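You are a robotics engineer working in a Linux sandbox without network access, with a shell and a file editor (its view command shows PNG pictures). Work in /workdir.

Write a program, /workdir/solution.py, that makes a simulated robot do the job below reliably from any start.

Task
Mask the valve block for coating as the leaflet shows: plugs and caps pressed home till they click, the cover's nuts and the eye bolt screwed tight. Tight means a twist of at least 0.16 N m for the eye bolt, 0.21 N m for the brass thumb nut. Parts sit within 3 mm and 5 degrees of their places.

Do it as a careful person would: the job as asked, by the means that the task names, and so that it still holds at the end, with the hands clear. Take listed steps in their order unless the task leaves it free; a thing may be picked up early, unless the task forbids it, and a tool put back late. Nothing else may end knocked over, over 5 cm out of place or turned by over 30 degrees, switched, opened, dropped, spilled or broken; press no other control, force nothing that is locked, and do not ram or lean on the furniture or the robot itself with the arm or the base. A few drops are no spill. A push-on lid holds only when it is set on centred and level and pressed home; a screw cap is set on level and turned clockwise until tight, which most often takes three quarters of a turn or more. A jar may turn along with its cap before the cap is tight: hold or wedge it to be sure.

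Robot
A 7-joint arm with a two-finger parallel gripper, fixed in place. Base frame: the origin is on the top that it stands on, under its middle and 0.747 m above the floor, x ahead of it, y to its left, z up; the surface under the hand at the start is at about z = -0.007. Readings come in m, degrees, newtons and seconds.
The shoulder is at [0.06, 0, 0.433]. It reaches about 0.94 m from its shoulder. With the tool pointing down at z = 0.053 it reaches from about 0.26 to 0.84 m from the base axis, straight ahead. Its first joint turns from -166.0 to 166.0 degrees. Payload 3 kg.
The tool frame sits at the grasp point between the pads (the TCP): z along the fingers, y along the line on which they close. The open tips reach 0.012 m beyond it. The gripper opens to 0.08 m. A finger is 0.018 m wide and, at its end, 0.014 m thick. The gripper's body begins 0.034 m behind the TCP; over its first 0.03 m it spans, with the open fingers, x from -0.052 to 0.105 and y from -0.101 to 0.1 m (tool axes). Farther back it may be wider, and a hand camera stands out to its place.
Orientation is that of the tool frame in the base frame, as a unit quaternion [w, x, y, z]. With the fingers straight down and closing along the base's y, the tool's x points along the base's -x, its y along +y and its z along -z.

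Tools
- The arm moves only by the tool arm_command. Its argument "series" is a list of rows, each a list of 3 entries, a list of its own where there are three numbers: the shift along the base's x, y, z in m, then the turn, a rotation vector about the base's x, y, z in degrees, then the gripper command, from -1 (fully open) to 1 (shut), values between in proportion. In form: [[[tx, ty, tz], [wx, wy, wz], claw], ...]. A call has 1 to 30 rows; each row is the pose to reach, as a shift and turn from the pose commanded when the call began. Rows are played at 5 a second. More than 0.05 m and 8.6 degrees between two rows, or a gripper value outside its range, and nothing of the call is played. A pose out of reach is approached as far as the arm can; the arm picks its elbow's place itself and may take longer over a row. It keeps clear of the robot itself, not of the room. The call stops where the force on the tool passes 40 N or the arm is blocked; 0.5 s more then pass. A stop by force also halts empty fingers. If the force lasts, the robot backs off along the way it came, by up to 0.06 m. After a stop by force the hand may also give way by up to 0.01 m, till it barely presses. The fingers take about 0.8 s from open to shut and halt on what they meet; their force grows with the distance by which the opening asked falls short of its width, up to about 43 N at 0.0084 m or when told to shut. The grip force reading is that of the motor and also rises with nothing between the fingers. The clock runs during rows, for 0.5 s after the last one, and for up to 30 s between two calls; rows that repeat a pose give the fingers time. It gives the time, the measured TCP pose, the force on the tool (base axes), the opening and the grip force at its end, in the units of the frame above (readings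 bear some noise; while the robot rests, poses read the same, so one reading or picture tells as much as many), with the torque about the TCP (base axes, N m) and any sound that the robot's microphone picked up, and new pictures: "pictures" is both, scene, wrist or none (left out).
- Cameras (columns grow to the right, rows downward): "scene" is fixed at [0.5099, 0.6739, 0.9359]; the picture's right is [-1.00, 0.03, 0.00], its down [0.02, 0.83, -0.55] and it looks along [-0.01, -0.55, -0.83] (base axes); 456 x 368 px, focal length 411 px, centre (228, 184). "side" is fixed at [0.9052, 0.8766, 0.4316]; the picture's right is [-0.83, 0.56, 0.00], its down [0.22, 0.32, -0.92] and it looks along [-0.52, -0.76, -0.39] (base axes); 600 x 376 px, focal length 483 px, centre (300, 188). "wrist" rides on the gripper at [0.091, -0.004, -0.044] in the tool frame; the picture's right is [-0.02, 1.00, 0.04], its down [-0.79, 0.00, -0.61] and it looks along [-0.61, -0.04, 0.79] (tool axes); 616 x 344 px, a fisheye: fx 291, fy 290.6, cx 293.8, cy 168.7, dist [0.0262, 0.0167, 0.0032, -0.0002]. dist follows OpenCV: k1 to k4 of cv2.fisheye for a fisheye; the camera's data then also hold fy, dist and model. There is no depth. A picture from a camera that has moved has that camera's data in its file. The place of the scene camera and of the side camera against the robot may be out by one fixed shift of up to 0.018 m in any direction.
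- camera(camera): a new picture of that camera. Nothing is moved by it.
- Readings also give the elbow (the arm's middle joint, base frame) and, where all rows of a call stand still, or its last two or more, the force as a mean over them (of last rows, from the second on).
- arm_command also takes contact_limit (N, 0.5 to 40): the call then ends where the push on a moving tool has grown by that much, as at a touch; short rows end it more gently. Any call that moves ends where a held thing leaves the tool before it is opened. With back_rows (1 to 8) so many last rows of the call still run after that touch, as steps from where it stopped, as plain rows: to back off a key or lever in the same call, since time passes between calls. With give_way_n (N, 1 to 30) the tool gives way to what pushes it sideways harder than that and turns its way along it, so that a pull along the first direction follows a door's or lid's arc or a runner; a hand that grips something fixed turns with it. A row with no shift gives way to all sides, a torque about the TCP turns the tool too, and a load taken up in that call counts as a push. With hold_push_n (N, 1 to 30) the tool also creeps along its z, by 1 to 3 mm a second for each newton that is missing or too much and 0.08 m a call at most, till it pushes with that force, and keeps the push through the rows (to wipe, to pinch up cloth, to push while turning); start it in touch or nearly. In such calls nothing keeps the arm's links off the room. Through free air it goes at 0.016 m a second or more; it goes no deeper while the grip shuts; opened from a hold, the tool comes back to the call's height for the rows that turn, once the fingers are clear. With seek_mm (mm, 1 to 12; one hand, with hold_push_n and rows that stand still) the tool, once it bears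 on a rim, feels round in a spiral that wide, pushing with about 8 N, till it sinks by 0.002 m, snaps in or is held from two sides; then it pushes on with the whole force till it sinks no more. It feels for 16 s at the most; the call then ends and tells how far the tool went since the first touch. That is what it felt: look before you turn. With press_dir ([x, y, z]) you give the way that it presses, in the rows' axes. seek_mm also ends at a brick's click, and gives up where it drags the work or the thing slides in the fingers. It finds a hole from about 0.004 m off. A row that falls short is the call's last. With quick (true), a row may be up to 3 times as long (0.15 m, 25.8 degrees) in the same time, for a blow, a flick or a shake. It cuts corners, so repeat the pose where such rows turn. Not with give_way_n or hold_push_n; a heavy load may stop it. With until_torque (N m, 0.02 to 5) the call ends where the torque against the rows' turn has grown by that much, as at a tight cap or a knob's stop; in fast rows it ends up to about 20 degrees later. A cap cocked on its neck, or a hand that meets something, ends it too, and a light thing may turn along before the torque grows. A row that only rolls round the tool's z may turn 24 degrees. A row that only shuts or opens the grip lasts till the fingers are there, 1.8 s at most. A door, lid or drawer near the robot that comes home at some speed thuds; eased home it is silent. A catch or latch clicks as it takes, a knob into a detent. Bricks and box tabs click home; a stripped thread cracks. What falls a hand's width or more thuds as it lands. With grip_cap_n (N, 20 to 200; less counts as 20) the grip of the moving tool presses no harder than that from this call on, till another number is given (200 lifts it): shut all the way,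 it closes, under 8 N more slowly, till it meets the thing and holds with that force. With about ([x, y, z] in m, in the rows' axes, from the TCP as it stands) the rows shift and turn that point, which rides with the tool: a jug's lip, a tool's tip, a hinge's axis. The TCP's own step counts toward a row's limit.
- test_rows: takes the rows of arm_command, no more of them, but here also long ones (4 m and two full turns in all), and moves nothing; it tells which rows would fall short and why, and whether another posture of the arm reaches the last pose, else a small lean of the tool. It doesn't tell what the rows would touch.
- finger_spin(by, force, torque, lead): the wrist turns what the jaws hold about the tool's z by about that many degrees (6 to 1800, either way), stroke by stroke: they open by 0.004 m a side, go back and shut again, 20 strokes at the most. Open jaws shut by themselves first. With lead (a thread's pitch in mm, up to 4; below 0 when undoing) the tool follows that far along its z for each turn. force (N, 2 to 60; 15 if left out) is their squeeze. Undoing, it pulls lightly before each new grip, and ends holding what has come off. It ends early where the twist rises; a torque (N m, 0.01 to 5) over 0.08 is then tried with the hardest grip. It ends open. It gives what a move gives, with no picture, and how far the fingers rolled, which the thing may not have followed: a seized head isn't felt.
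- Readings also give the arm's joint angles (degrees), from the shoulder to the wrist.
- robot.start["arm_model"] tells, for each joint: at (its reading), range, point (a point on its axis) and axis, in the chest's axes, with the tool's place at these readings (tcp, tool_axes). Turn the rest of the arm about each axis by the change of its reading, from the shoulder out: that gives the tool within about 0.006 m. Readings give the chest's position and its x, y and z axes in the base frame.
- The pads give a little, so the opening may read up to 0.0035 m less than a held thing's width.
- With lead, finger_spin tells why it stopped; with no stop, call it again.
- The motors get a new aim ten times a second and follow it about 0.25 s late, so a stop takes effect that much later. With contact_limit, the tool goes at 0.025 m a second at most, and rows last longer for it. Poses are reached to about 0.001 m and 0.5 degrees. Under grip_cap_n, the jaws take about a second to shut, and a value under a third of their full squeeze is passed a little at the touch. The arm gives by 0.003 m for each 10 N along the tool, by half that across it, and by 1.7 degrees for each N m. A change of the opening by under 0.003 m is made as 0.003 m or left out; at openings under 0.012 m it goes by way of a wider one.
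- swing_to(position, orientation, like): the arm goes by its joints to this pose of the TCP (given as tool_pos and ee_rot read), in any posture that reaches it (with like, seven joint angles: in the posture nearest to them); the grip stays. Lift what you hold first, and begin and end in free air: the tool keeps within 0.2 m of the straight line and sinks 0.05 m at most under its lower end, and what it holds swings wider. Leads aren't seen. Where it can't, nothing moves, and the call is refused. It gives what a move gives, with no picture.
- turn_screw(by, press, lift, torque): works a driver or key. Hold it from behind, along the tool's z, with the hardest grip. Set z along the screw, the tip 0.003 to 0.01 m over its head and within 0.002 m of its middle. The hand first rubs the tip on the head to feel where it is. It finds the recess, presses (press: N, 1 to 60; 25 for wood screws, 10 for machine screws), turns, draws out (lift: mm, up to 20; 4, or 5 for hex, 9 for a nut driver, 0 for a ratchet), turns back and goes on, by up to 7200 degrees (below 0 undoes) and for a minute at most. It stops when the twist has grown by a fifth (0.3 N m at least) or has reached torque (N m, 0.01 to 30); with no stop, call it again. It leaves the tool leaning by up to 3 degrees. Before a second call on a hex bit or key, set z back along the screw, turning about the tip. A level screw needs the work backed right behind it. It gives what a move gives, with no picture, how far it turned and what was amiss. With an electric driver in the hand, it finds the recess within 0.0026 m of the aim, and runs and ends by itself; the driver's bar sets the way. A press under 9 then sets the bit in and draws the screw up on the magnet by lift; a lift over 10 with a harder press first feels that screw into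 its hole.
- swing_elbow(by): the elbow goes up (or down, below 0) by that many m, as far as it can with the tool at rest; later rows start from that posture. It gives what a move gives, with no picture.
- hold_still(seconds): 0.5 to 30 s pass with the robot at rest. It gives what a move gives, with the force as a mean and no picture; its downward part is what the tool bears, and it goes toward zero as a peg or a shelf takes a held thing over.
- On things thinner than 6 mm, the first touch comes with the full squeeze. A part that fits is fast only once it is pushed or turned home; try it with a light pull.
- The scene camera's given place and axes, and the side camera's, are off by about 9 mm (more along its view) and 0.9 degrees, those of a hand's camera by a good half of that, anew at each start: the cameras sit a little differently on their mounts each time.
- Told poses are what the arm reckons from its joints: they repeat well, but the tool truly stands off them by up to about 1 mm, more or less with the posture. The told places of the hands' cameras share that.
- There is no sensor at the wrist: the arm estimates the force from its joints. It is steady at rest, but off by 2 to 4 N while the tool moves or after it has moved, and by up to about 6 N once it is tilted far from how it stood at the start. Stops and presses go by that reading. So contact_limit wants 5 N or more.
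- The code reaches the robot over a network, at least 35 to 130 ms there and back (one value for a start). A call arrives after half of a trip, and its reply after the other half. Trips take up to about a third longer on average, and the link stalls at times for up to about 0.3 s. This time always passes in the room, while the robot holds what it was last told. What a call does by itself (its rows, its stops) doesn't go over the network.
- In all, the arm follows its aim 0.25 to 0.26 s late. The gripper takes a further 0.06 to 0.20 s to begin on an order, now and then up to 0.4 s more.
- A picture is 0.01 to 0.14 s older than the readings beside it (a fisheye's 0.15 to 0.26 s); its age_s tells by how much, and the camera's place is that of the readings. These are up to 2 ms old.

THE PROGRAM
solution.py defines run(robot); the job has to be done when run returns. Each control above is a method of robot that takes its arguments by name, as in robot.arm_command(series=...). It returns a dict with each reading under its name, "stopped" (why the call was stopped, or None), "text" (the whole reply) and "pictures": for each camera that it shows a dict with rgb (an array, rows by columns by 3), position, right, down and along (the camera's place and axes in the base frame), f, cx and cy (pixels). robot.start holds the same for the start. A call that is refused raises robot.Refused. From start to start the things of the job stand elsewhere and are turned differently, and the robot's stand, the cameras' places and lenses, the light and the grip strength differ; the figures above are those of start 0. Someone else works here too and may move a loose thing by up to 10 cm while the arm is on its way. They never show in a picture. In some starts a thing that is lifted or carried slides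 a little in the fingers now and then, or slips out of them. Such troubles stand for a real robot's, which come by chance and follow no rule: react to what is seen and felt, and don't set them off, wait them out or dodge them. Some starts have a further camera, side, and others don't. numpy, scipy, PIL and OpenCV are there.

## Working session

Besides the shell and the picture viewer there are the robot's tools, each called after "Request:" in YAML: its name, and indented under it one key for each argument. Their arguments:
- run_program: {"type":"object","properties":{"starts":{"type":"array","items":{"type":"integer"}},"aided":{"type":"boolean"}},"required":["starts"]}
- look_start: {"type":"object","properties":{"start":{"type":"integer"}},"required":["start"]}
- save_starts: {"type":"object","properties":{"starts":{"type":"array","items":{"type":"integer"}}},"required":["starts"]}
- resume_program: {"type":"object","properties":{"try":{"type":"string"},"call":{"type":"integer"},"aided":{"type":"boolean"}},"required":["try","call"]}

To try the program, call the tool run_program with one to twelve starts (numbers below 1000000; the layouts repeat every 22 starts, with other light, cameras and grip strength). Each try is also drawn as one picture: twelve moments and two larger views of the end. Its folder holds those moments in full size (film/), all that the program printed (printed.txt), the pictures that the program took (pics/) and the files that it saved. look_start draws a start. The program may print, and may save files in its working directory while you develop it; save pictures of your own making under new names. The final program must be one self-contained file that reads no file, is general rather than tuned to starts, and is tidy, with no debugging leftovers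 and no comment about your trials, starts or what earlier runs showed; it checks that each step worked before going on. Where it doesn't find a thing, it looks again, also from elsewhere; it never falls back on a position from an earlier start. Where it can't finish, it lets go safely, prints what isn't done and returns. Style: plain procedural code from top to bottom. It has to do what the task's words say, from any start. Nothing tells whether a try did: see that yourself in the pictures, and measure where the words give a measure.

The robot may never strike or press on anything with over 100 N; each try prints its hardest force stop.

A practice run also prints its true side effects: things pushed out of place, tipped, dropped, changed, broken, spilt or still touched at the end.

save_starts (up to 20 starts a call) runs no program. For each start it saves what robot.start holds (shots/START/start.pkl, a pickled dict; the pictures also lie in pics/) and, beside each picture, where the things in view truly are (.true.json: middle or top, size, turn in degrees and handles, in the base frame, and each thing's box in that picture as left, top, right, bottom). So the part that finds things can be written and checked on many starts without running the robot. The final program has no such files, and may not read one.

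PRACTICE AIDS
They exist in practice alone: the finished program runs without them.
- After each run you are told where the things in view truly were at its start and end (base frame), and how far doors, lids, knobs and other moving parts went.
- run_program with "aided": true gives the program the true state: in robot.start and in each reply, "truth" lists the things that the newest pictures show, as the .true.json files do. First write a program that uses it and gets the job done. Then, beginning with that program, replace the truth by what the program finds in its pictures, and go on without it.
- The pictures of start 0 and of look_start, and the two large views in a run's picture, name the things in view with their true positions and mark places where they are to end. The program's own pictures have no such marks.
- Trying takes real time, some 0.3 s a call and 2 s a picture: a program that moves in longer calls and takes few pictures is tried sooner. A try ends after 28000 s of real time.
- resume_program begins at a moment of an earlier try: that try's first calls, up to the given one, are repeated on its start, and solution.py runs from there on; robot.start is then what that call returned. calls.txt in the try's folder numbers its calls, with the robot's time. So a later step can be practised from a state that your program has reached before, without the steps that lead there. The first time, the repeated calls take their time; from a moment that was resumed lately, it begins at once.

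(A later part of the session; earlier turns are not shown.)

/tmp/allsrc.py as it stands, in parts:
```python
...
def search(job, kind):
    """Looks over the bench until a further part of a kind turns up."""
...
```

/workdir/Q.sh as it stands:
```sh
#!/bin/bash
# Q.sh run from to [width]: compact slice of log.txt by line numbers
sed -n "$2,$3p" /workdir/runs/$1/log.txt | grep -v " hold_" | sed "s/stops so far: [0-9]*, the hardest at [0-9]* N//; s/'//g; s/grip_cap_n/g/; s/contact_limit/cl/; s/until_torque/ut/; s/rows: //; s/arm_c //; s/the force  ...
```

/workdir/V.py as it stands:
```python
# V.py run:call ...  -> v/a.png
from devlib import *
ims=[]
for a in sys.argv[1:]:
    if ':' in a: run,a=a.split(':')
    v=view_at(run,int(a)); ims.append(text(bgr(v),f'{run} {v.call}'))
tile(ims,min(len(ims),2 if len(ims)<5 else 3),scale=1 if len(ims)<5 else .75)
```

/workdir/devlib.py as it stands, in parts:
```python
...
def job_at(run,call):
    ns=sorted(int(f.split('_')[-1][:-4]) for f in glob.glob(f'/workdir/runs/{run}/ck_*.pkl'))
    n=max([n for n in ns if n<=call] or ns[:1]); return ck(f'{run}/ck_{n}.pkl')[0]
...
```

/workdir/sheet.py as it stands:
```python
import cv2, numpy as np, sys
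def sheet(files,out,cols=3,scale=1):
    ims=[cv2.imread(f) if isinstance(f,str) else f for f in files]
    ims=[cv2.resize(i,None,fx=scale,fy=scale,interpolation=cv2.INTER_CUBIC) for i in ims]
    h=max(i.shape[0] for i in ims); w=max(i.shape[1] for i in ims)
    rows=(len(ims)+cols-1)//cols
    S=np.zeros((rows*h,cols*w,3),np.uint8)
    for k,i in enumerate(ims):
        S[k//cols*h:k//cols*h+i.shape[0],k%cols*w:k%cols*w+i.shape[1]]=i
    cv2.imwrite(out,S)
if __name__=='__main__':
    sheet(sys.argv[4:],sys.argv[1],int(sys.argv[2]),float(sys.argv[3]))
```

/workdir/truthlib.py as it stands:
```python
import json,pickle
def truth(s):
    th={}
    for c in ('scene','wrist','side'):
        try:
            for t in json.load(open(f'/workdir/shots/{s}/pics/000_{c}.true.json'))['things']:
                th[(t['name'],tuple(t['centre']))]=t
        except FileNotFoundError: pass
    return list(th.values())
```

```bash
cd /workdir && cat runs/0[45]*/log.txt | grep -o "limit at [0-9]* N" | sort | uniq -c | sort -k4 -n | tail -8 | tr '\n' ';'; echo; n=$(grep -n "===== nut 938" runs/052_start178/log.txt | cut -d: -f1); ./Q.sh 052_start178 $n $((n+95)) 110 | grep "^#" | grep -v block_by | head -42; python3 - <<'EOF'
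from devlib import *
j=job_at('052_start178',938); print([(p.kind,p.at.round(3).tolist(),p.trust,p.misses,p.T is None) for p in j.parts if not p.seat])
EOF
```

```text
      3 limit at 54 N;      1 limit at 58 N;      1 limit at 59 N;      1 limit at 63 N;      2 limit at 104 N;      2 limit at 105 N;      2 limit at 132 N;      2 limit at 151 N;
# ===== nut 938 1486.5 05:31
# likeliest 1 nut .88 tilt 0 [.656 -.508 -.001]
# likeliest 2 nut .9 tilt 0 [.656 -.509 -.001]
# by_its_holes [-.1  .3]
# way_to_shift
# likeliest 1 cap .68 tilt 90 [.61 -.44 -.001]
# TROUBLE in inspect no cap is to be made out where one was seen
# likeliest 1 cap .57 tilt 90 [.592 -.423 -.001]
# TROUBLE in inspect no cap is to be made out where one was seen
# likeliest 1 nut .87 tilt 0 [.656 -.509 -.001]
# likeliest 2 nut .91 tilt 0 [.656 -.509 -.001]
# by_its_holes [.1 .3]
# way_to_shift
# likeliest 1 cap .64 tilt 90 [.592 -.426 -.001]
# TROUBLE in inspect no cap is to be made out where one was seen
# likeliest 1 nut .88 tilt 0 [.656 -.508 -.001]
# likeliest 2 nut .91 tilt 0 [.656 -.509 -.001]
# by_its_holes [-0.   .2]
# way_to_shift
# likeliest 1 cap .6 tilt 90 [.592 -.422 -.001]
# TROUBLE in inspect no cap is to be made out where one was seen
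# likeliest 1 nut .88 tilt 0 [.656 -.508 -.001]
# likeliest 2 nut .89 tilt 0 [.656 -.508 -.001]
# by_its_holes [.1 .2]
# way_to_shift
# likeliest 1 cap .58 tilt 90 [.608 -.444 -.001]
# TROUBLE in inspect no cap is to be made out where one was seen
# likeliest 1 nut .88 tilt 0 [.656 -.508 -.001]
# likeliest 2 nut .9 tilt 0 [.656 -.509 -.001]
# by_its_holes [0.  .3]
# way_to_shift
# likeliest 1 cap .54 tilt 90 [.602 -.439 -.001]
# TROUBLE in inspect no cap is to be made out where one was seen
# likeliest 1 cap .37 tilt 90 [.59 -.424 -.001]
# TROUBLE in inspect no cap is to be made out where one was seen
# likeliest 1 nut .88 tilt 0 [.656 -.508 -.001]
# likeliest 2 nut .91 tilt 0 [.656 -.509 -.001]
# by_its_holes [-.1  .5]
# way_to_shift
[('eye bolt', [0.315, -0.42, 0.001], 4, 0, True), ('nut', [0.656, -0.508, -0.001], 4, 0, False), ('red', [0.407, -0.935, 0.001], 1, 0, True), ('cap', [0.582, -0.413, 0.001], 4, 1, True)]
```

```bash
cd /workdir && grep -n "cap_slide\|TROUBLE" runs/052_start183/log.txt | cut -c1-100; ./Q.sh 052_start183 560 577 135
```

```text
448:   # cap_slide -0.5 0.0141 1.3 call 516
451:   # cap_slide 3.5 0.0148 4.6 call 520
505:   # cap_slide 0.5 0.0141 1.7 call 578
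508:   # cap_slide 1.5 0.0148 2.8 call 582
577:   # TROUBLE in cap_slide the cap is not to be seen between the fingers
669:   # cap_slide 0.5 0.0141 1.3 call 758
672:   # cap_slide 6.5 0.0141 1.1 call 762
673:   # TROUBLE in set_in the cap does not go onto its stud
706:   # cap_slide 0.5 0.0137 2.5 call 801
709:   # cap_slide 4.5 0.0148 5.7 call 805
710:   # TROUBLE in set_in the cap does not go onto its stud
743:   # cap_slide -0.5 0.0137 1.7 call 844
746:   # cap_slide 2.5 0.0148 4.6 call 848
747:   # TROUBLE in set_in the cap does not go onto its stud
776:   # cap_slide 1.0 0.0137 2.1 call 883
779:   # cap_slide 1.0 0.0144 3.2 call 887
817:   # cap_slide 1.0 0.0141 1.3 call 928
820:   # cap_slide 3.0 0.0144 3.8 call 932
1062:   # TROUBLE in lay_down a swing ended short: the held thing left the tool; the commanded pose 
637 1012.1 swing {q: [26 44 -5 106 18 59 -81] dq: 2 err: .4} [.5424 .2199 .0964] F [-.4 -.1 -.5] M .19 o .0224 .1
638 1015.2 swing {q: [27 32 -2 118 4 48 -178] dq: 3 err: .6} [.5271 .2252 .1378] F [.2 1.9 -1.1] M .18 o .0224 .1
639 1016.1 swing {q: [29 39 -3 119 6 43 -179] dq: 1 err: .5} [.5083 .2183 .0818] F [.6 .4 .6] M .36 o .0224 .1
# likeliest 2 cap .93 tilt 180 [.517 .228 .009]
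# mouth_darkness -.13 angle 130 call 641
642 1019.1 {g: 200 (2 [0 0 0] .0 .23)} [.5079 .2176 .0817] F [.2 .7 .8] M .35 o .0304 .0
643 1021.1 swing {q: [27 40 -1 129 1 11 -126] dq: 4 err: .2} [.5172 .2284 .0568] F [-.4 1.1 .3] M .27 o .0304 .2
# refit .99 [-1.6  .7  0. ]
646 1024.7 {cl: 10 (9 [-1.6 .7 -40.0] .0 .23)} [.5156 .2288 .0157] F [-.9 .5 1.6] M .27 o .0304 .1
647 1026.4 {g: 200 (2 [0 0 0] .0 .66)} [.5155 .2288 .0167] F [-.9 .7 1.1] M .2 o .0141 1.4
648 1027.2 {(1 [0 0 0] .0 .66)} [.5155 .2288 .0167] F [-1.0 .6 1.2] M .2 o .0141 .9
649 1028.3 {g: 200 (2 [0 0 0] .0 .48)} [.5155 .2288 .0167] F [-1.0 .9 1.1] M .19 o .0209 .0
650 1029.5 {g: 200 (2 [0 0 0] .0 .66)} [.5155 .2288 .0167] F [-1.0 .6 1.2] M .19 o .0137 1.8
651 1030.3 {(1 [0 0 0] .0 .66)} [.5155 .2288 .0167] F [-1.1 .6 1.3] M .19 o .0137 2.0
652 1031.6 {(4 [.0 .0 40.0] .0 .66)} [.5151 .2288 .0566] F [-1.2 1.0 -.8] M .13 o .0137 2.2
653 1032.9 swing {q: [26 40 0 121 -1 16 -124] dq: 0 err: .3} [.5696 .2525 .0866] F [-1.4 .9 .2] M .1 o .0137 2.0
654 1034.2 swing {q: [43 40 -1 116 1 24 -125] dq: 2 err: .7} [.4927 .3936 .096] F [.2 -.1 .4] M .23 o .0137 2.2
# TROUBLE in cap_slide the cap is not to be seen between the fingers
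```

```bash
cd /workdir && grep -l "limit at 1[0-9][0-9] N\|limit at 6[0-9] N" runs/0[45]*/log.txt; grep -h "limit at 1[0-9][0-9] N\|limit at 6[0-9] N" runs/0[45]*/log.txt | grep -v TROUBLE | sed "s/'//g; s/, / /g" | cut -c1-150; ./Q.sh 052_start183 670 671 190;  ./Q.sh 052_start183 707 708 190; ./Q.sh 052_start183 744 745 190; cat > t40.py <<'EOF'
import glob,re
for f in sorted(glob.glob('runs/05[012]_start*/log.txt')):
    L=open(f).read().split('\n')
    for i,l in enumerate(L):
        if '# cap_slide' in l and i+4<len(L) and '# cap_slide' in L[i+3]:
            a,b=l.split()[2:5],L[i+3].split()[2:5]
            z=[float(re.search(r'\} \[(.*?)\]',L[k]).group(1).split(',')[2]) for k in(i+1,i+2)]
            bad='TROUBLE' in L[i+4]; nxt=' '.join(x for x in L[i+4:i+22] if 'TROUBLE' in x)[15:70]
            if bad or nxt or 'stopped' in L[i+2] or float(b[0])-float(a[0])>3: print(f[5:17],a,b,round(1000*(z[0]-z[1])-4,1),'stopped' in L[i+2],nxt)
EOF
python3 t40.py
```

```text
runs/041_start106/log.txt
runs/041_start109/log.txt
1275 1909.5 swing {q: [58 32 -1 149 -32 -1 -182] dq: 5 err: 24.2} [0.2334 0.3525 0.0678] F [0.9 1.6 -0.5] M -0.19 o 0.0226 36.2 stops so far: 4 the ha
1295 1936.6 arm_c {rows: (1 [-0.7 -0.4 -15.0] 0.0 -0.04)} [0.2209 0.362 0.0438] F [1.9 1.1 -0.9] M -0.18 o 0.0416 0.3 stops so far: 5 the hardest at 1
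1317 1966.5 swing {q: [59 36 -4 132 -62 20 56] dq: 2 err: 13.6} [0.3245 0.378 0.0604] F [1.4 0.5 1.3] M -0.28 o 0.0416 0.4 stops so far: 6 the hardest
1364 2034.5 arm_c {rows: (1 [-0.1 -0.5 -15.0] 0.0 -0.04)} [0.2177 0.3626 0.0602] F [-1.3 1.0 1.0] M -0.07 o 0.0416 0.1 stops so far: 9 the hardest at 
88 120.6 arm_c {contact_limit: 20 rows: (16 [0.0 0.0 -15.0] 0.0 1.0)} [0.4973 0.2061 0.0649] F [0.7 -0.4 2.7] M -0.07 o 0.0006 1.2 heard: snap stops s
759 1198.5 {cl: 10 (5 [.0 .0 -20.3] .0 .66)} [.493 .3924 .0766] F [.2 -.1 .8] M .31 o .0141 1.8
760 1200.5 {(7 [.0 .0 -13.0] .0 .66)} [.4934 .3925 .0637] F [-1.1 .5 .7] M .31 o .0137 .5
802 1254.3 {cl: 10 (5 [.0 .0 -20.3] .0 .67)} [.4931 .393 .0762] F [-1.6 .8 1.1] M .22 o .0141 3.2
803 1256.2 {(7 [.0 .0 -13.0] .0 .67)} [.495 .3949 .0699] F [-.8 1.6 11.2] M .27 o .0148 5.7
845 1311.3 {cl: 10 (4 [.0 .0 -19.3] .0 .67)} [.4744 .3169 .0785] F [-1.1 1.1 1.4] M .22 o .0141 3.7
846 1313.3 {(7 [.0 .0 -13.0] .0 .67)} [.4755 .3171 .0708] F [-2.5 -1.1 14.0] M .24 o .0148 4.8
050_start154 ['0.5', '0.014', '1.7'] ['4.0', '0.0152', '5.4'] 9.2 False 
050_start162 ['0.5', '0.0137', '1.6'] ['7.5', '0.0137', '1.2'] 8.8 False  set_in the cap does not go onto its stud
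050_start162 ['0.0', '0.0133', '1.7'] ['6.0', '0.0137', '4.0'] 8.6 False  set_in the cap does not go onto its stud
050_start162 ['0.5', '0.0133', '1.9'] ['4.5', '0.0148', '7.8'] 9.2 False  inspect no cap is to be made out where one was seen
051_start162 ['-1.5', '0.0137', '1.9'] ['5.5', '0.0148', '6.4'] 9.3 False  set_in the cap does not go onto its stud
051_start175 ['0.0', '0.0139', '1.3'] ['2.5', '0.0144', '4.3'] 4.5 False  check_standing the cap is not seen to stand in its pla
052_start183 ['-0.5', '0.0141', '1.3'] ['3.5', '0.0148', '4.6'] 9.1 False 
052_start183 ['0.5', '0.0141', '1.3'] ['6.5', '0.0141', '1.1'] 8.9 False  set_in the cap does not go onto its stud
052_start183 ['0.5', '0.0137', '2.5'] ['4.5', '0.0148', '5.7'] 2.3 False  set_in the cap does not go onto its stud
052_start183 ['-0.5', '0.0137', '1.7'] ['2.5', '0.0148', '4.6'] 3.7 False  set_in the cap does not go onto its stud
```

```bash
cd /workdir && grep -n "TROUBLE" -B3 runs/052_start180/log.txt | grep -v " hold_" | sed "s/'//g; s/, / /g; s/stops so.*//" | cut -c1-140; grep -n "likeliest 2 cap" runs/052_start180/log.txt | tail -9 | cut -c1-80; ./Q.sh 052_start186 884 892 150; grep -n "TROUBLE" -B2 runs/052_start186/log.txt | tail -3 | cut -c1-160
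```

```text
598-607 944.2 swing {q: [58 34 6 146 -3 46 19] dq: 1 err: 0.2} [0.1553 0.2224 0.0565] F [-1.1 1.0 -1.5] M 0.09 o 0.0311 0.1 
600-   # refit 0.0 [0. 0. 0.]
601:   # TROUBLE in pick the cap no longer lies as it did
--
724-721 1111.2 swing {q: [85 36 -15 145 19 48 3] dq: 1 err: 0.7} [0.1547 0.2222 0.0564] F [-0.7 0.2 1.0] M -0.05 o 0.0301 0.0 
726-   # refit 0.0 [0. 0. 0.]
727:   # TROUBLE in pick the cap no longer lies as it did
--
745-739 1137.6 swing {q: [42 34 9 151 35 40 -11] dq: 0 err: 0.7} [0.1551 0.2223 0.0568] F [-2.4 -1.9 1.9] M -0.18 o 0.0301 0.1 
747-   # refit 0.0 [0. 0. 0.]
748:   # TROUBLE in pick the cap no longer lies as it did
592:   # likeliest 2 cap 0.97 tilt 90 [0.156, 0.222, 0.003]
631:   # likeliest 2 cap 0.97 tilt 90 [0.715, -0.127, 0.003]
650:   # likeliest 2 cap 0.97 tilt 90 [0.668, -0.054, 0.003]
672:   # likeliest 2 cap 0.96 tilt 0 [0.67, -0.052, 0.008]
718:   # likeliest 2 cap 0.98 tilt 90 [0.156, 0.222, 0.003]
740:   # likeliest 2 cap 0.97 tilt 90 [0.156, 0.222, 0.003]
761:   # likeliest 2 cap 0.96 tilt 90 [0.155, 0.222, 0.003]
785:   # likeliest 2 cap 0.98 tilt 90 [0.425, -0.094, 0.003]
809:   # likeliest 2 cap 0.93 tilt 0 [0.49, -0.099, 0.008]
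983 1634.3 swing {q: [5 38 -7 155 -9 45 -8] dq: 0 err: .5} [.192 -.0416 .0572] F [-.1 -2.6 -2.7] M -.41 o .035 .1
REFUSED swing_to {} it found no way there; nothing moved
984 1635.5 swing {q: [5 37 -7 158 -10 40 2] dq: 0 err: .3} [.1776 -.0385 .0551] F [1.5 -1.2 -3.2] M -.2 o .035 .0
REFUSED swing_to {} it found no way there; nothing moved
985 1636.5 {cl: 15 (2 [-14.4 3.2 -1.0] 8.8 .14)} [.1748 -.0376 .0541] F [-.1 -2.6 -3.7] M -.24 o .035 .0 out of reach approached as far as the arm can
# refit .89 [ .8 -.4  0. ]
988 1640.2 {cl: 10 (9 [.8 -.4 -40.0] .0 .14)} [.1756 -.0389 .0146] F [-.8 -3.4 -3.0] M -.44 o .0353 .2
# TROUBLE in pick a move ended short: the hand is held back
989 1642.4 {(8 [.0 .0 86.2] .0 .14)} [.1751 -.038 .1006] F [-1.5 -1.8 -3.5] M -.09 o .035 .1
909-   # refit 0.88 [ 0.3 -0.5  0. ]
910-1008 1668.4 arm_c {'contact_limit': 10, 'rows': (9, [0.3, -0.5, -40.0], 0.0, 0.14)} [0.1745, -0.0343, 0.0146] F [-0.6, -2.0, -0.4] M -0.16 o 0.035 0.1
911:   # TROUBLE in pick a move ended short: the hand is held back
```

```bash
cd /workdir && python3 V.py 052_start180:608 722 052_start187:740 >/dev/null; grep -n "TROUBLE" -B3 runs/052_start187/log.txt | grep -v " hold_" | sed "s/'//g; s/, / /g; s/stops so.*//" | cut -c1-120; grep -n "likeliest . cover\|search" runs/052_start187/log.txt | cut -c1-100; sed -n '/^def hidden_by/,/^$/p' src/g_around.py; sed -n '/^def outline_mask/,/^$/p' src/b_pictures.py
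```

```text
649-732 1159.1 swing {q: [100 45 -2 118 5 18 84] dq: 0 err: 0.4} [-0.0063 0.5592 0.0502] F [-0.6 1.1 0.1] M 0.15 o 0.057
650-   # by_its_holes False
651-   # refit 0.0 [0. 0. 0.]
652:   # TROUBLE in pick the cover no longer lies as it did
--
676-   # make_room
677-758 1202.5 swing {q: [98 31 3 122 -20 45 -23] dq: 1 err: 0.6} [-0.009 0.5048 0.1333] F [0.0 0.3 0.2] M 0.07 o 0.0511
678-   # likeliest 1 cover 0.0 tilt 0 [-0.041 0.39 0.003]
679:   # TROUBLE in inspect no cover is to be made out where one was seen
646:   # likeliest 1 cover 0.98 tilt 0 [-0.006, 0.559, 0.003]
659:   # likeliest 1 cover 0.94 tilt 0 [0.028, 0.47, 0.003]
663:   # likeliest 1 cover 0.97 tilt 0 [0.015, 0.469, 0.003]
678:   # likeliest 1 cover 0.0 tilt 0 [-0.041, 0.39, 0.003]
684:   # likeliest 1 cover 0.98 tilt 0 [0.198, 0.398, 0.003]
def hidden_by(view, solids, grow):
    return outline_mask(view, [box_skin(solid, 0.05) for solid in solids
                               if angle_between(view.T[:3, 2], solid.T[:3, 3] - view.T[:3, 3]) < 85], grow)

def outline_mask(view, clouds, grow=0):
    """The pixels that convex bodies cover, each given as a cloud of points."""
    mask = np.zeros(view.rgb.shape[:2], np.uint8)
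    for cloud in clouds:
        pixels = np.clip(project(view, cloud), -2000, 2000)
        cv2.fillConvexPoly(mask, cv2.convexHull(np.round(pixels * 8).astype(np.int32)), 1, shift=3)
    return grown(mask, grow)
```

View /workdir/v/a.png

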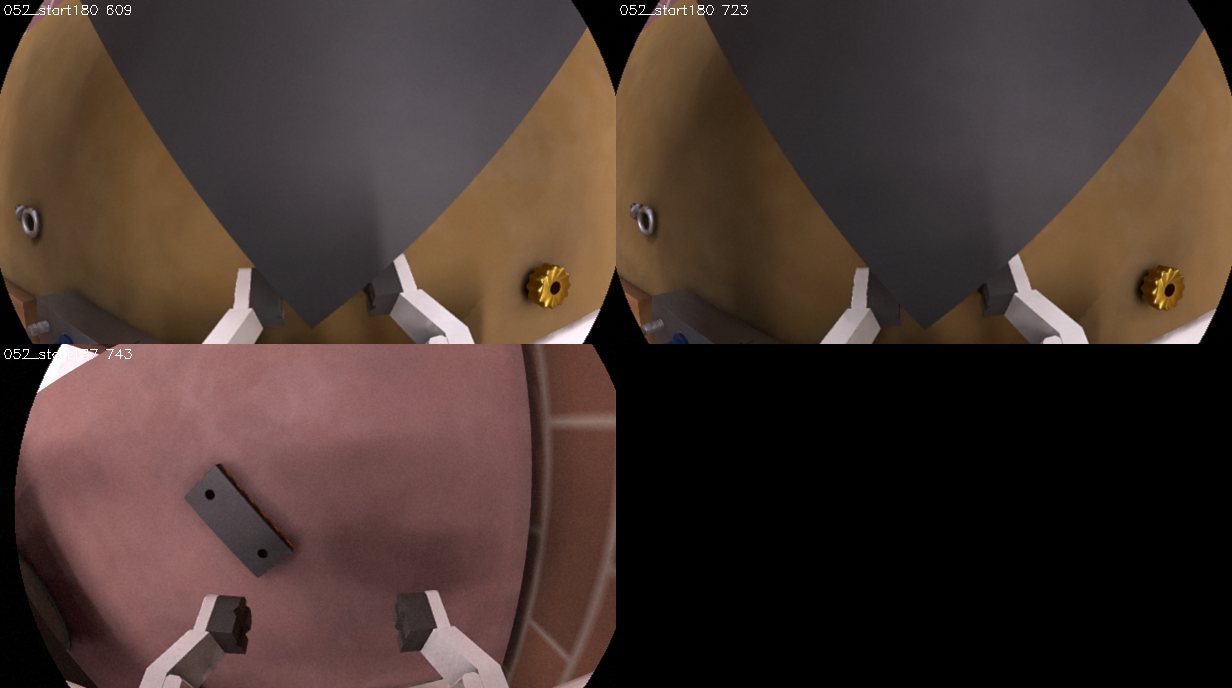

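```bash
cd /workdir && ls && wc -l src/*.py && cat build.sh && cat ed.py
```

```text
E.py
F.sh
G.sh
L.sh
P.sh
Q.sh
S.sh
ST.py
V.py
blocks.pkl
build.sh
dev0.py
dev_tail.py
devlib.py
e_.py
ed.py
good
m1.py
m10.py
m2.py
m3.py
m4.py
m5.py
m6.py
m7.py
m8.py
m9.py
pics
runs
sheet.py
shots
solution.py
src
start0
surveys.pkl
t1.py
t10.py
t11.py
t12.py
t13.py
t14.py
t15.py
t16.py
t17.py
t18.py
t19.py
t2.py
t20.py
t21.py
t22.py
t23.py
t24.py
t25.py
t26.py
t27.py
t28.py
t29.py
t3.py
t30.py
t31.py
t32.py
t33.py
t34.py
t35.py
t36.py
t37.py
t38.py
t39.py
t4.py
t40.py
t5.py
t6.py
t7.py
t8.py
t9.py
truthlib.py
v
   124 src/a_head.py
   107 src/b_pictures.py
   115 src/c_arm.py
   153 src/d_space.py
   112 src/e_moves.py
   141 src/f_block.py
   112 src/g_around.py
   199 src/h_parts.py
   163 src/i_fit.py
   158 src/j_survey.py
   204 src/k_grasp.py
   115 src/l_find.py
   106 src/lz_draw.py
   172 src/m_handle.py
   169 src/n_fasten.py
   101 src/o_main.py
  2251 total
#!/bin/bash
# usage: build.sh files...   -> solution.py
cd /workdir; cat "$@" > solution.py
def sub(f,a,b):
    import glob; f=glob.glob(f'/workdir/src/{f}_*.py')[0] if len(f)==1 else f
    s=open(f).read(); assert s.count(a)==1,(f,s.count(a),a); open(f,'w').write(s.replace(a,b))
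def redef(f,name,new):
    import glob,re; f=glob.glob(f'/workdir/src/{f}_*.py')[0] if len(f)==1 else f
    s=open(f).read(); a=s.index(f'def {name}('); b=s.index('\n\n\n',a)+3
    open(f,'w').write(s[:a]+(new.strip('\n')+'\n\n\n' if new.strip() else '')+s[b:])
```

```bash
cd /workdir && cat src/l_find.py src/o_main.py
```

```text
# ---------------------------------------------------------------- finding a part

def is_good_fit(kind, score):
    return score > {'eye bolt': 0.55, 'nut': 0.62}.get(kind, 0.75)


def likeliest(job, views, kinds, near):
    """The best fit among the given kinds, with some favour for a kind's usual tilt: (overlap, pose, kind)."""
    fits = [(score, T, kind) for kind in kinds for score, T in fit_resting(job, views, kind, near)]
    return max(fits, key=lambda fit: fit[0] + 0.03 * (abs(tilt_of(fit[1]) - KINDS[fit[2]].tilts[0]) < 1))


def mouth_darkness(job, view, T, end):
    """How much darker than its rim the middle of a cap's end is."""
    light = [sample(view.log, project(view, to_base(T, job.size * circle(radius) + UP * end)))[:, :2].mean(-1)
             for radius in (0.002, 0.0055)]
    return np.median(light[1]) - np.median(light[0])


def with_mouth_found(job, view, T):
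    """A cap's pose, turned end for end if the view shows that its mouth is at the other end."""
    top = height_of(job, 'cap')
    top_is_seen = to_local(T, view.T[:3, 3])[2] > top / 2
    mouth_is_seen = mouth_darkness(job, view, T, top * top_is_seen) > 0.15
    return T @ pose(turn('y', 180), UP * top) if top_is_seen == mouth_is_seen else T


def by_its_holes(job, view, kind, T):
    """The pose of an upright nut or cover, refined by the holes in its top; None where none is seen."""
    radius, places = (0.0045, (-0.0347, 0.0347)) if kind == 'cover' else (0.0037, (0,))
    expected = [to_base(T, (0, job.size * y, height_of(job, kind))) for y in places]
    pairs = [(at, measure_hole(view, at, job.size * radius, 0.004)) for at in expected]
    pairs = np.array([pair for pair in pairs if pair[1] is not None])
    if len(pairs) == 0:
        return None
    before, after = pairs.mean(0)
    yaw = np.diff([bearing(line) for line in pairs[-1] - pairs[0]])[0]
    return pose(turn('z', yaw), after) @ pose(at=-before) @ T


def has_holes_up(kind, T):
    return kind in ('nut', 'cover') and tilt_of(T) < 20


def inspect(job, part):
    """Looks closely at a part, from above and then from one end, to learn what it is and how it lies."""
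    distance = 0.2 if part.kind == 'cover' else 0.15
    part.T = part.seat = None
    views = [look_at(job, part.at, distance)]
    update_parts(job, views[0])
    kinds = [kind for kind in KINDS if look_alike(kind, part.kind)]
    score, T, kind = likeliest(job, views, kinds, part.at)
    if is_good_fit(kind, score + 0.05) and kind != 'cover' and not (kind == 'eye bolt' and on_block(job, part.at)):
        along = unit(T[:3, 2] * [1, 1, 0] + 0.01 * part.at)
        at = middle_of(job, kind, T)
        views.append(look_at(job, at, 0.13, [UP + 1.2 * along, UP - 1.2 * along]))
        score, T, kind = likeliest(job, views, kinds, at)
    if not is_good_fit(kind, score):
        raise Trouble(f'no {part.kind} is to be made out where one was seen')
    if kind == 'cap':
        T = with_mouth_found(job, views[1], T)
    refined = by_its_holes(job, views[0], kind, T) if has_holes_up(kind, T) else None
    part.kind, part.T = kind, T if refined is None else refined
    part.at, part.trust, part.misses = middle_of(job, kind, part.T), 4, 0
    part.seat = first(seat for seat in job.seats if np.allclose(seat_pose(job, seat)[:, 3], T[:, 3]))
    extend_room(job, part.at)
    if part not in job.parts:
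        job.parts.append(part)


def candidates(job, kind):
    """The parts not yet fitted that may be of a kind, the most promising first."""
    parts = [part for part in job.parts if not is_fitted(job, part)
             and (part.kind == kind or (part.T is None and look_alike(part.kind, kind)))]
    return sorted(parts, key=lambda part: (part.misses // 2, not on_block(job, part.at), not part.seat,
                                           part.misses + part.failures, part.trust < 2, length(part.at - job.middle)))


def search(job, kind):
    """Looks over the bench until a further part of a kind turns up."""
    known = candidates(job, kind)
    x, y, _ = to_local(job.block, job.tool[:3, 3])
    places = [(x, y, UP, 0.3), (x, y)] + sorted(
        [(a, b) for a in (-0.3, -0.1, 0.1, 0.3, 0.5) for b in (-0.25, -0.05, 0.12)],
        key=lambda place: np.hypot(place[0] - x, place[1] - y))
    for place in places:
        try:
            update_parts(job, overview(job, *place))
        except Trouble:
            continue
        if any(part not in known for part in candidates(job, kind)):
            return


def find_part(job, kind):
    """A part of a kind that stands in an open seat, or else a loose one, inspected."""
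    for searches in range(4):
        if searches:
            for part in job.parts:
                part.T = part.T if part.seat else None
            search(job, kind)
        for _ in range(12):
            part = first(part for part in candidates(job, kind) if part.misses < 2 + searches)
            if part is None:
                break
            try:
                if not (part.seat and kind in TIGHT):
                    inspect(job, part)
            except Trouble:
                part.misses += 1
            if part.T is not None and part.kind == kind:
                return part
    raise Trouble(f'no {kind} is to be found that can be fitted')


# ---------------------------------------------------------------- the job

def difficulty(job, part, seat):
    return min([cost for _, cost in fitting_grasps(job, part, part.T, seat)], default=np.inf)


def bring_to_seat(job, part):
    """Sets a part into the open seat that is hardest to get at, if need be by way of the easiest."""
    seats = [seat for seat in job.seats if seat.kind == part.kind]
    costs = [difficulty(job, part, seat) for seat in seats]
    if min(costs) == np.inf:
        raise Trouble(f'the hand cannot get at the place of the {part.kind}')
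    stages = [seats[np.argmax(costs)]]
    if max(costs) == np.inf:
        stages = [seats[np.argmin(costs)]] + (stages if tilt_of(part.T) > 20 else [])
    if part.kind == 'eye bolt' and tilt_of(part.T) > 20 and difficulty(job, part, PARKING) < np.inf:
        stages.insert(0, PARKING)
    for seat in stages:
        take_for(job, part, seat)
        set_in(job, seat)
    part.failures = part.turned = 0


def fasten(job, part):
    if part.kind in TIGHT:
        screw_home(job, part)
    elif part.kind != 'cover':
        press_home(job, part)
    part.T = home_pose(job, part)
    job.filled.add(part.seat.hole)
    job.seats.remove(part.seat)


def free_the_hand(job):
    """Gets the hand clear and empty, looks where a part may have fallen, and how things stand on the block."""
    carried, (x, y, _) = job.held, to_local(job.block, job.tool[:3, 3])
    for _ in range(3):
        try:
            rise(job, max(job.block[2, 3] + 0.07 - job.tool[2, 3], 0.002))
            if job.held and job.opening < 0.004:
                job.parts.remove(job.held)
                job.held = None
            if job.held:
                lay_down(job)
            if carried:
                update_parts(job, overview(job, x, y, UP, 0.3))
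            return check_block(job)
        except Trouble as trouble:
            print(f'While freeing the hand: {trouble}.')
            job.failed_postures.append(job.goal)
            carried = None
    raise Trouble('the hand cannot be freed')


def fit_next(job):
    """Fits one more part, of the kind that is next in the order."""
    kind = job.seats[0].kind
    for _ in range(10):
        part = find_part(job, kind)
        try:
            if not part.seat or (part.failures > 1 and not part.turned):
                bring_to_seat(job, part)
            return fasten(job, part)
        except Trouble as trouble:
            print(f'Trying again, since {trouble}.')
            part.failures += 1
            job.failed_postures.append(job.goal)
            free_the_hand(job)
    raise Trouble(f'no try with a {kind} has worked')


def do_the_job(job):
    try:
        survey(job)
    except Trouble as trouble:
        print(f'Looking over the bench again, since {trouble}.')
        job.failed_postures.append(job.goal)
        survey(job)
    for _ in range(2):
        if room_to_work(job, job.block) < 0.013:
            draw_block(job, lambda block: room_to_work(job, block))
    fit_next(job)
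    while job.seats:
        free_the_hand(job)
        fit_next(job)
    put_block_back(job)


def run(robot):
    job = new_job(robot)
    try:
        do_the_job(job)
    except (Trouble, TimeUp) as trouble:
        print(f'Stopped, since {trouble}. Not fitted: {", ".join(seat.kind for seat in job.seats) or "nothing"}.')
    job.deadline = np.inf
    try:
        if job.held:
            lay_down(job)
        rise(job)
    except Trouble as trouble:
        print(f'The hand stays where it is, since {trouble}.')
```

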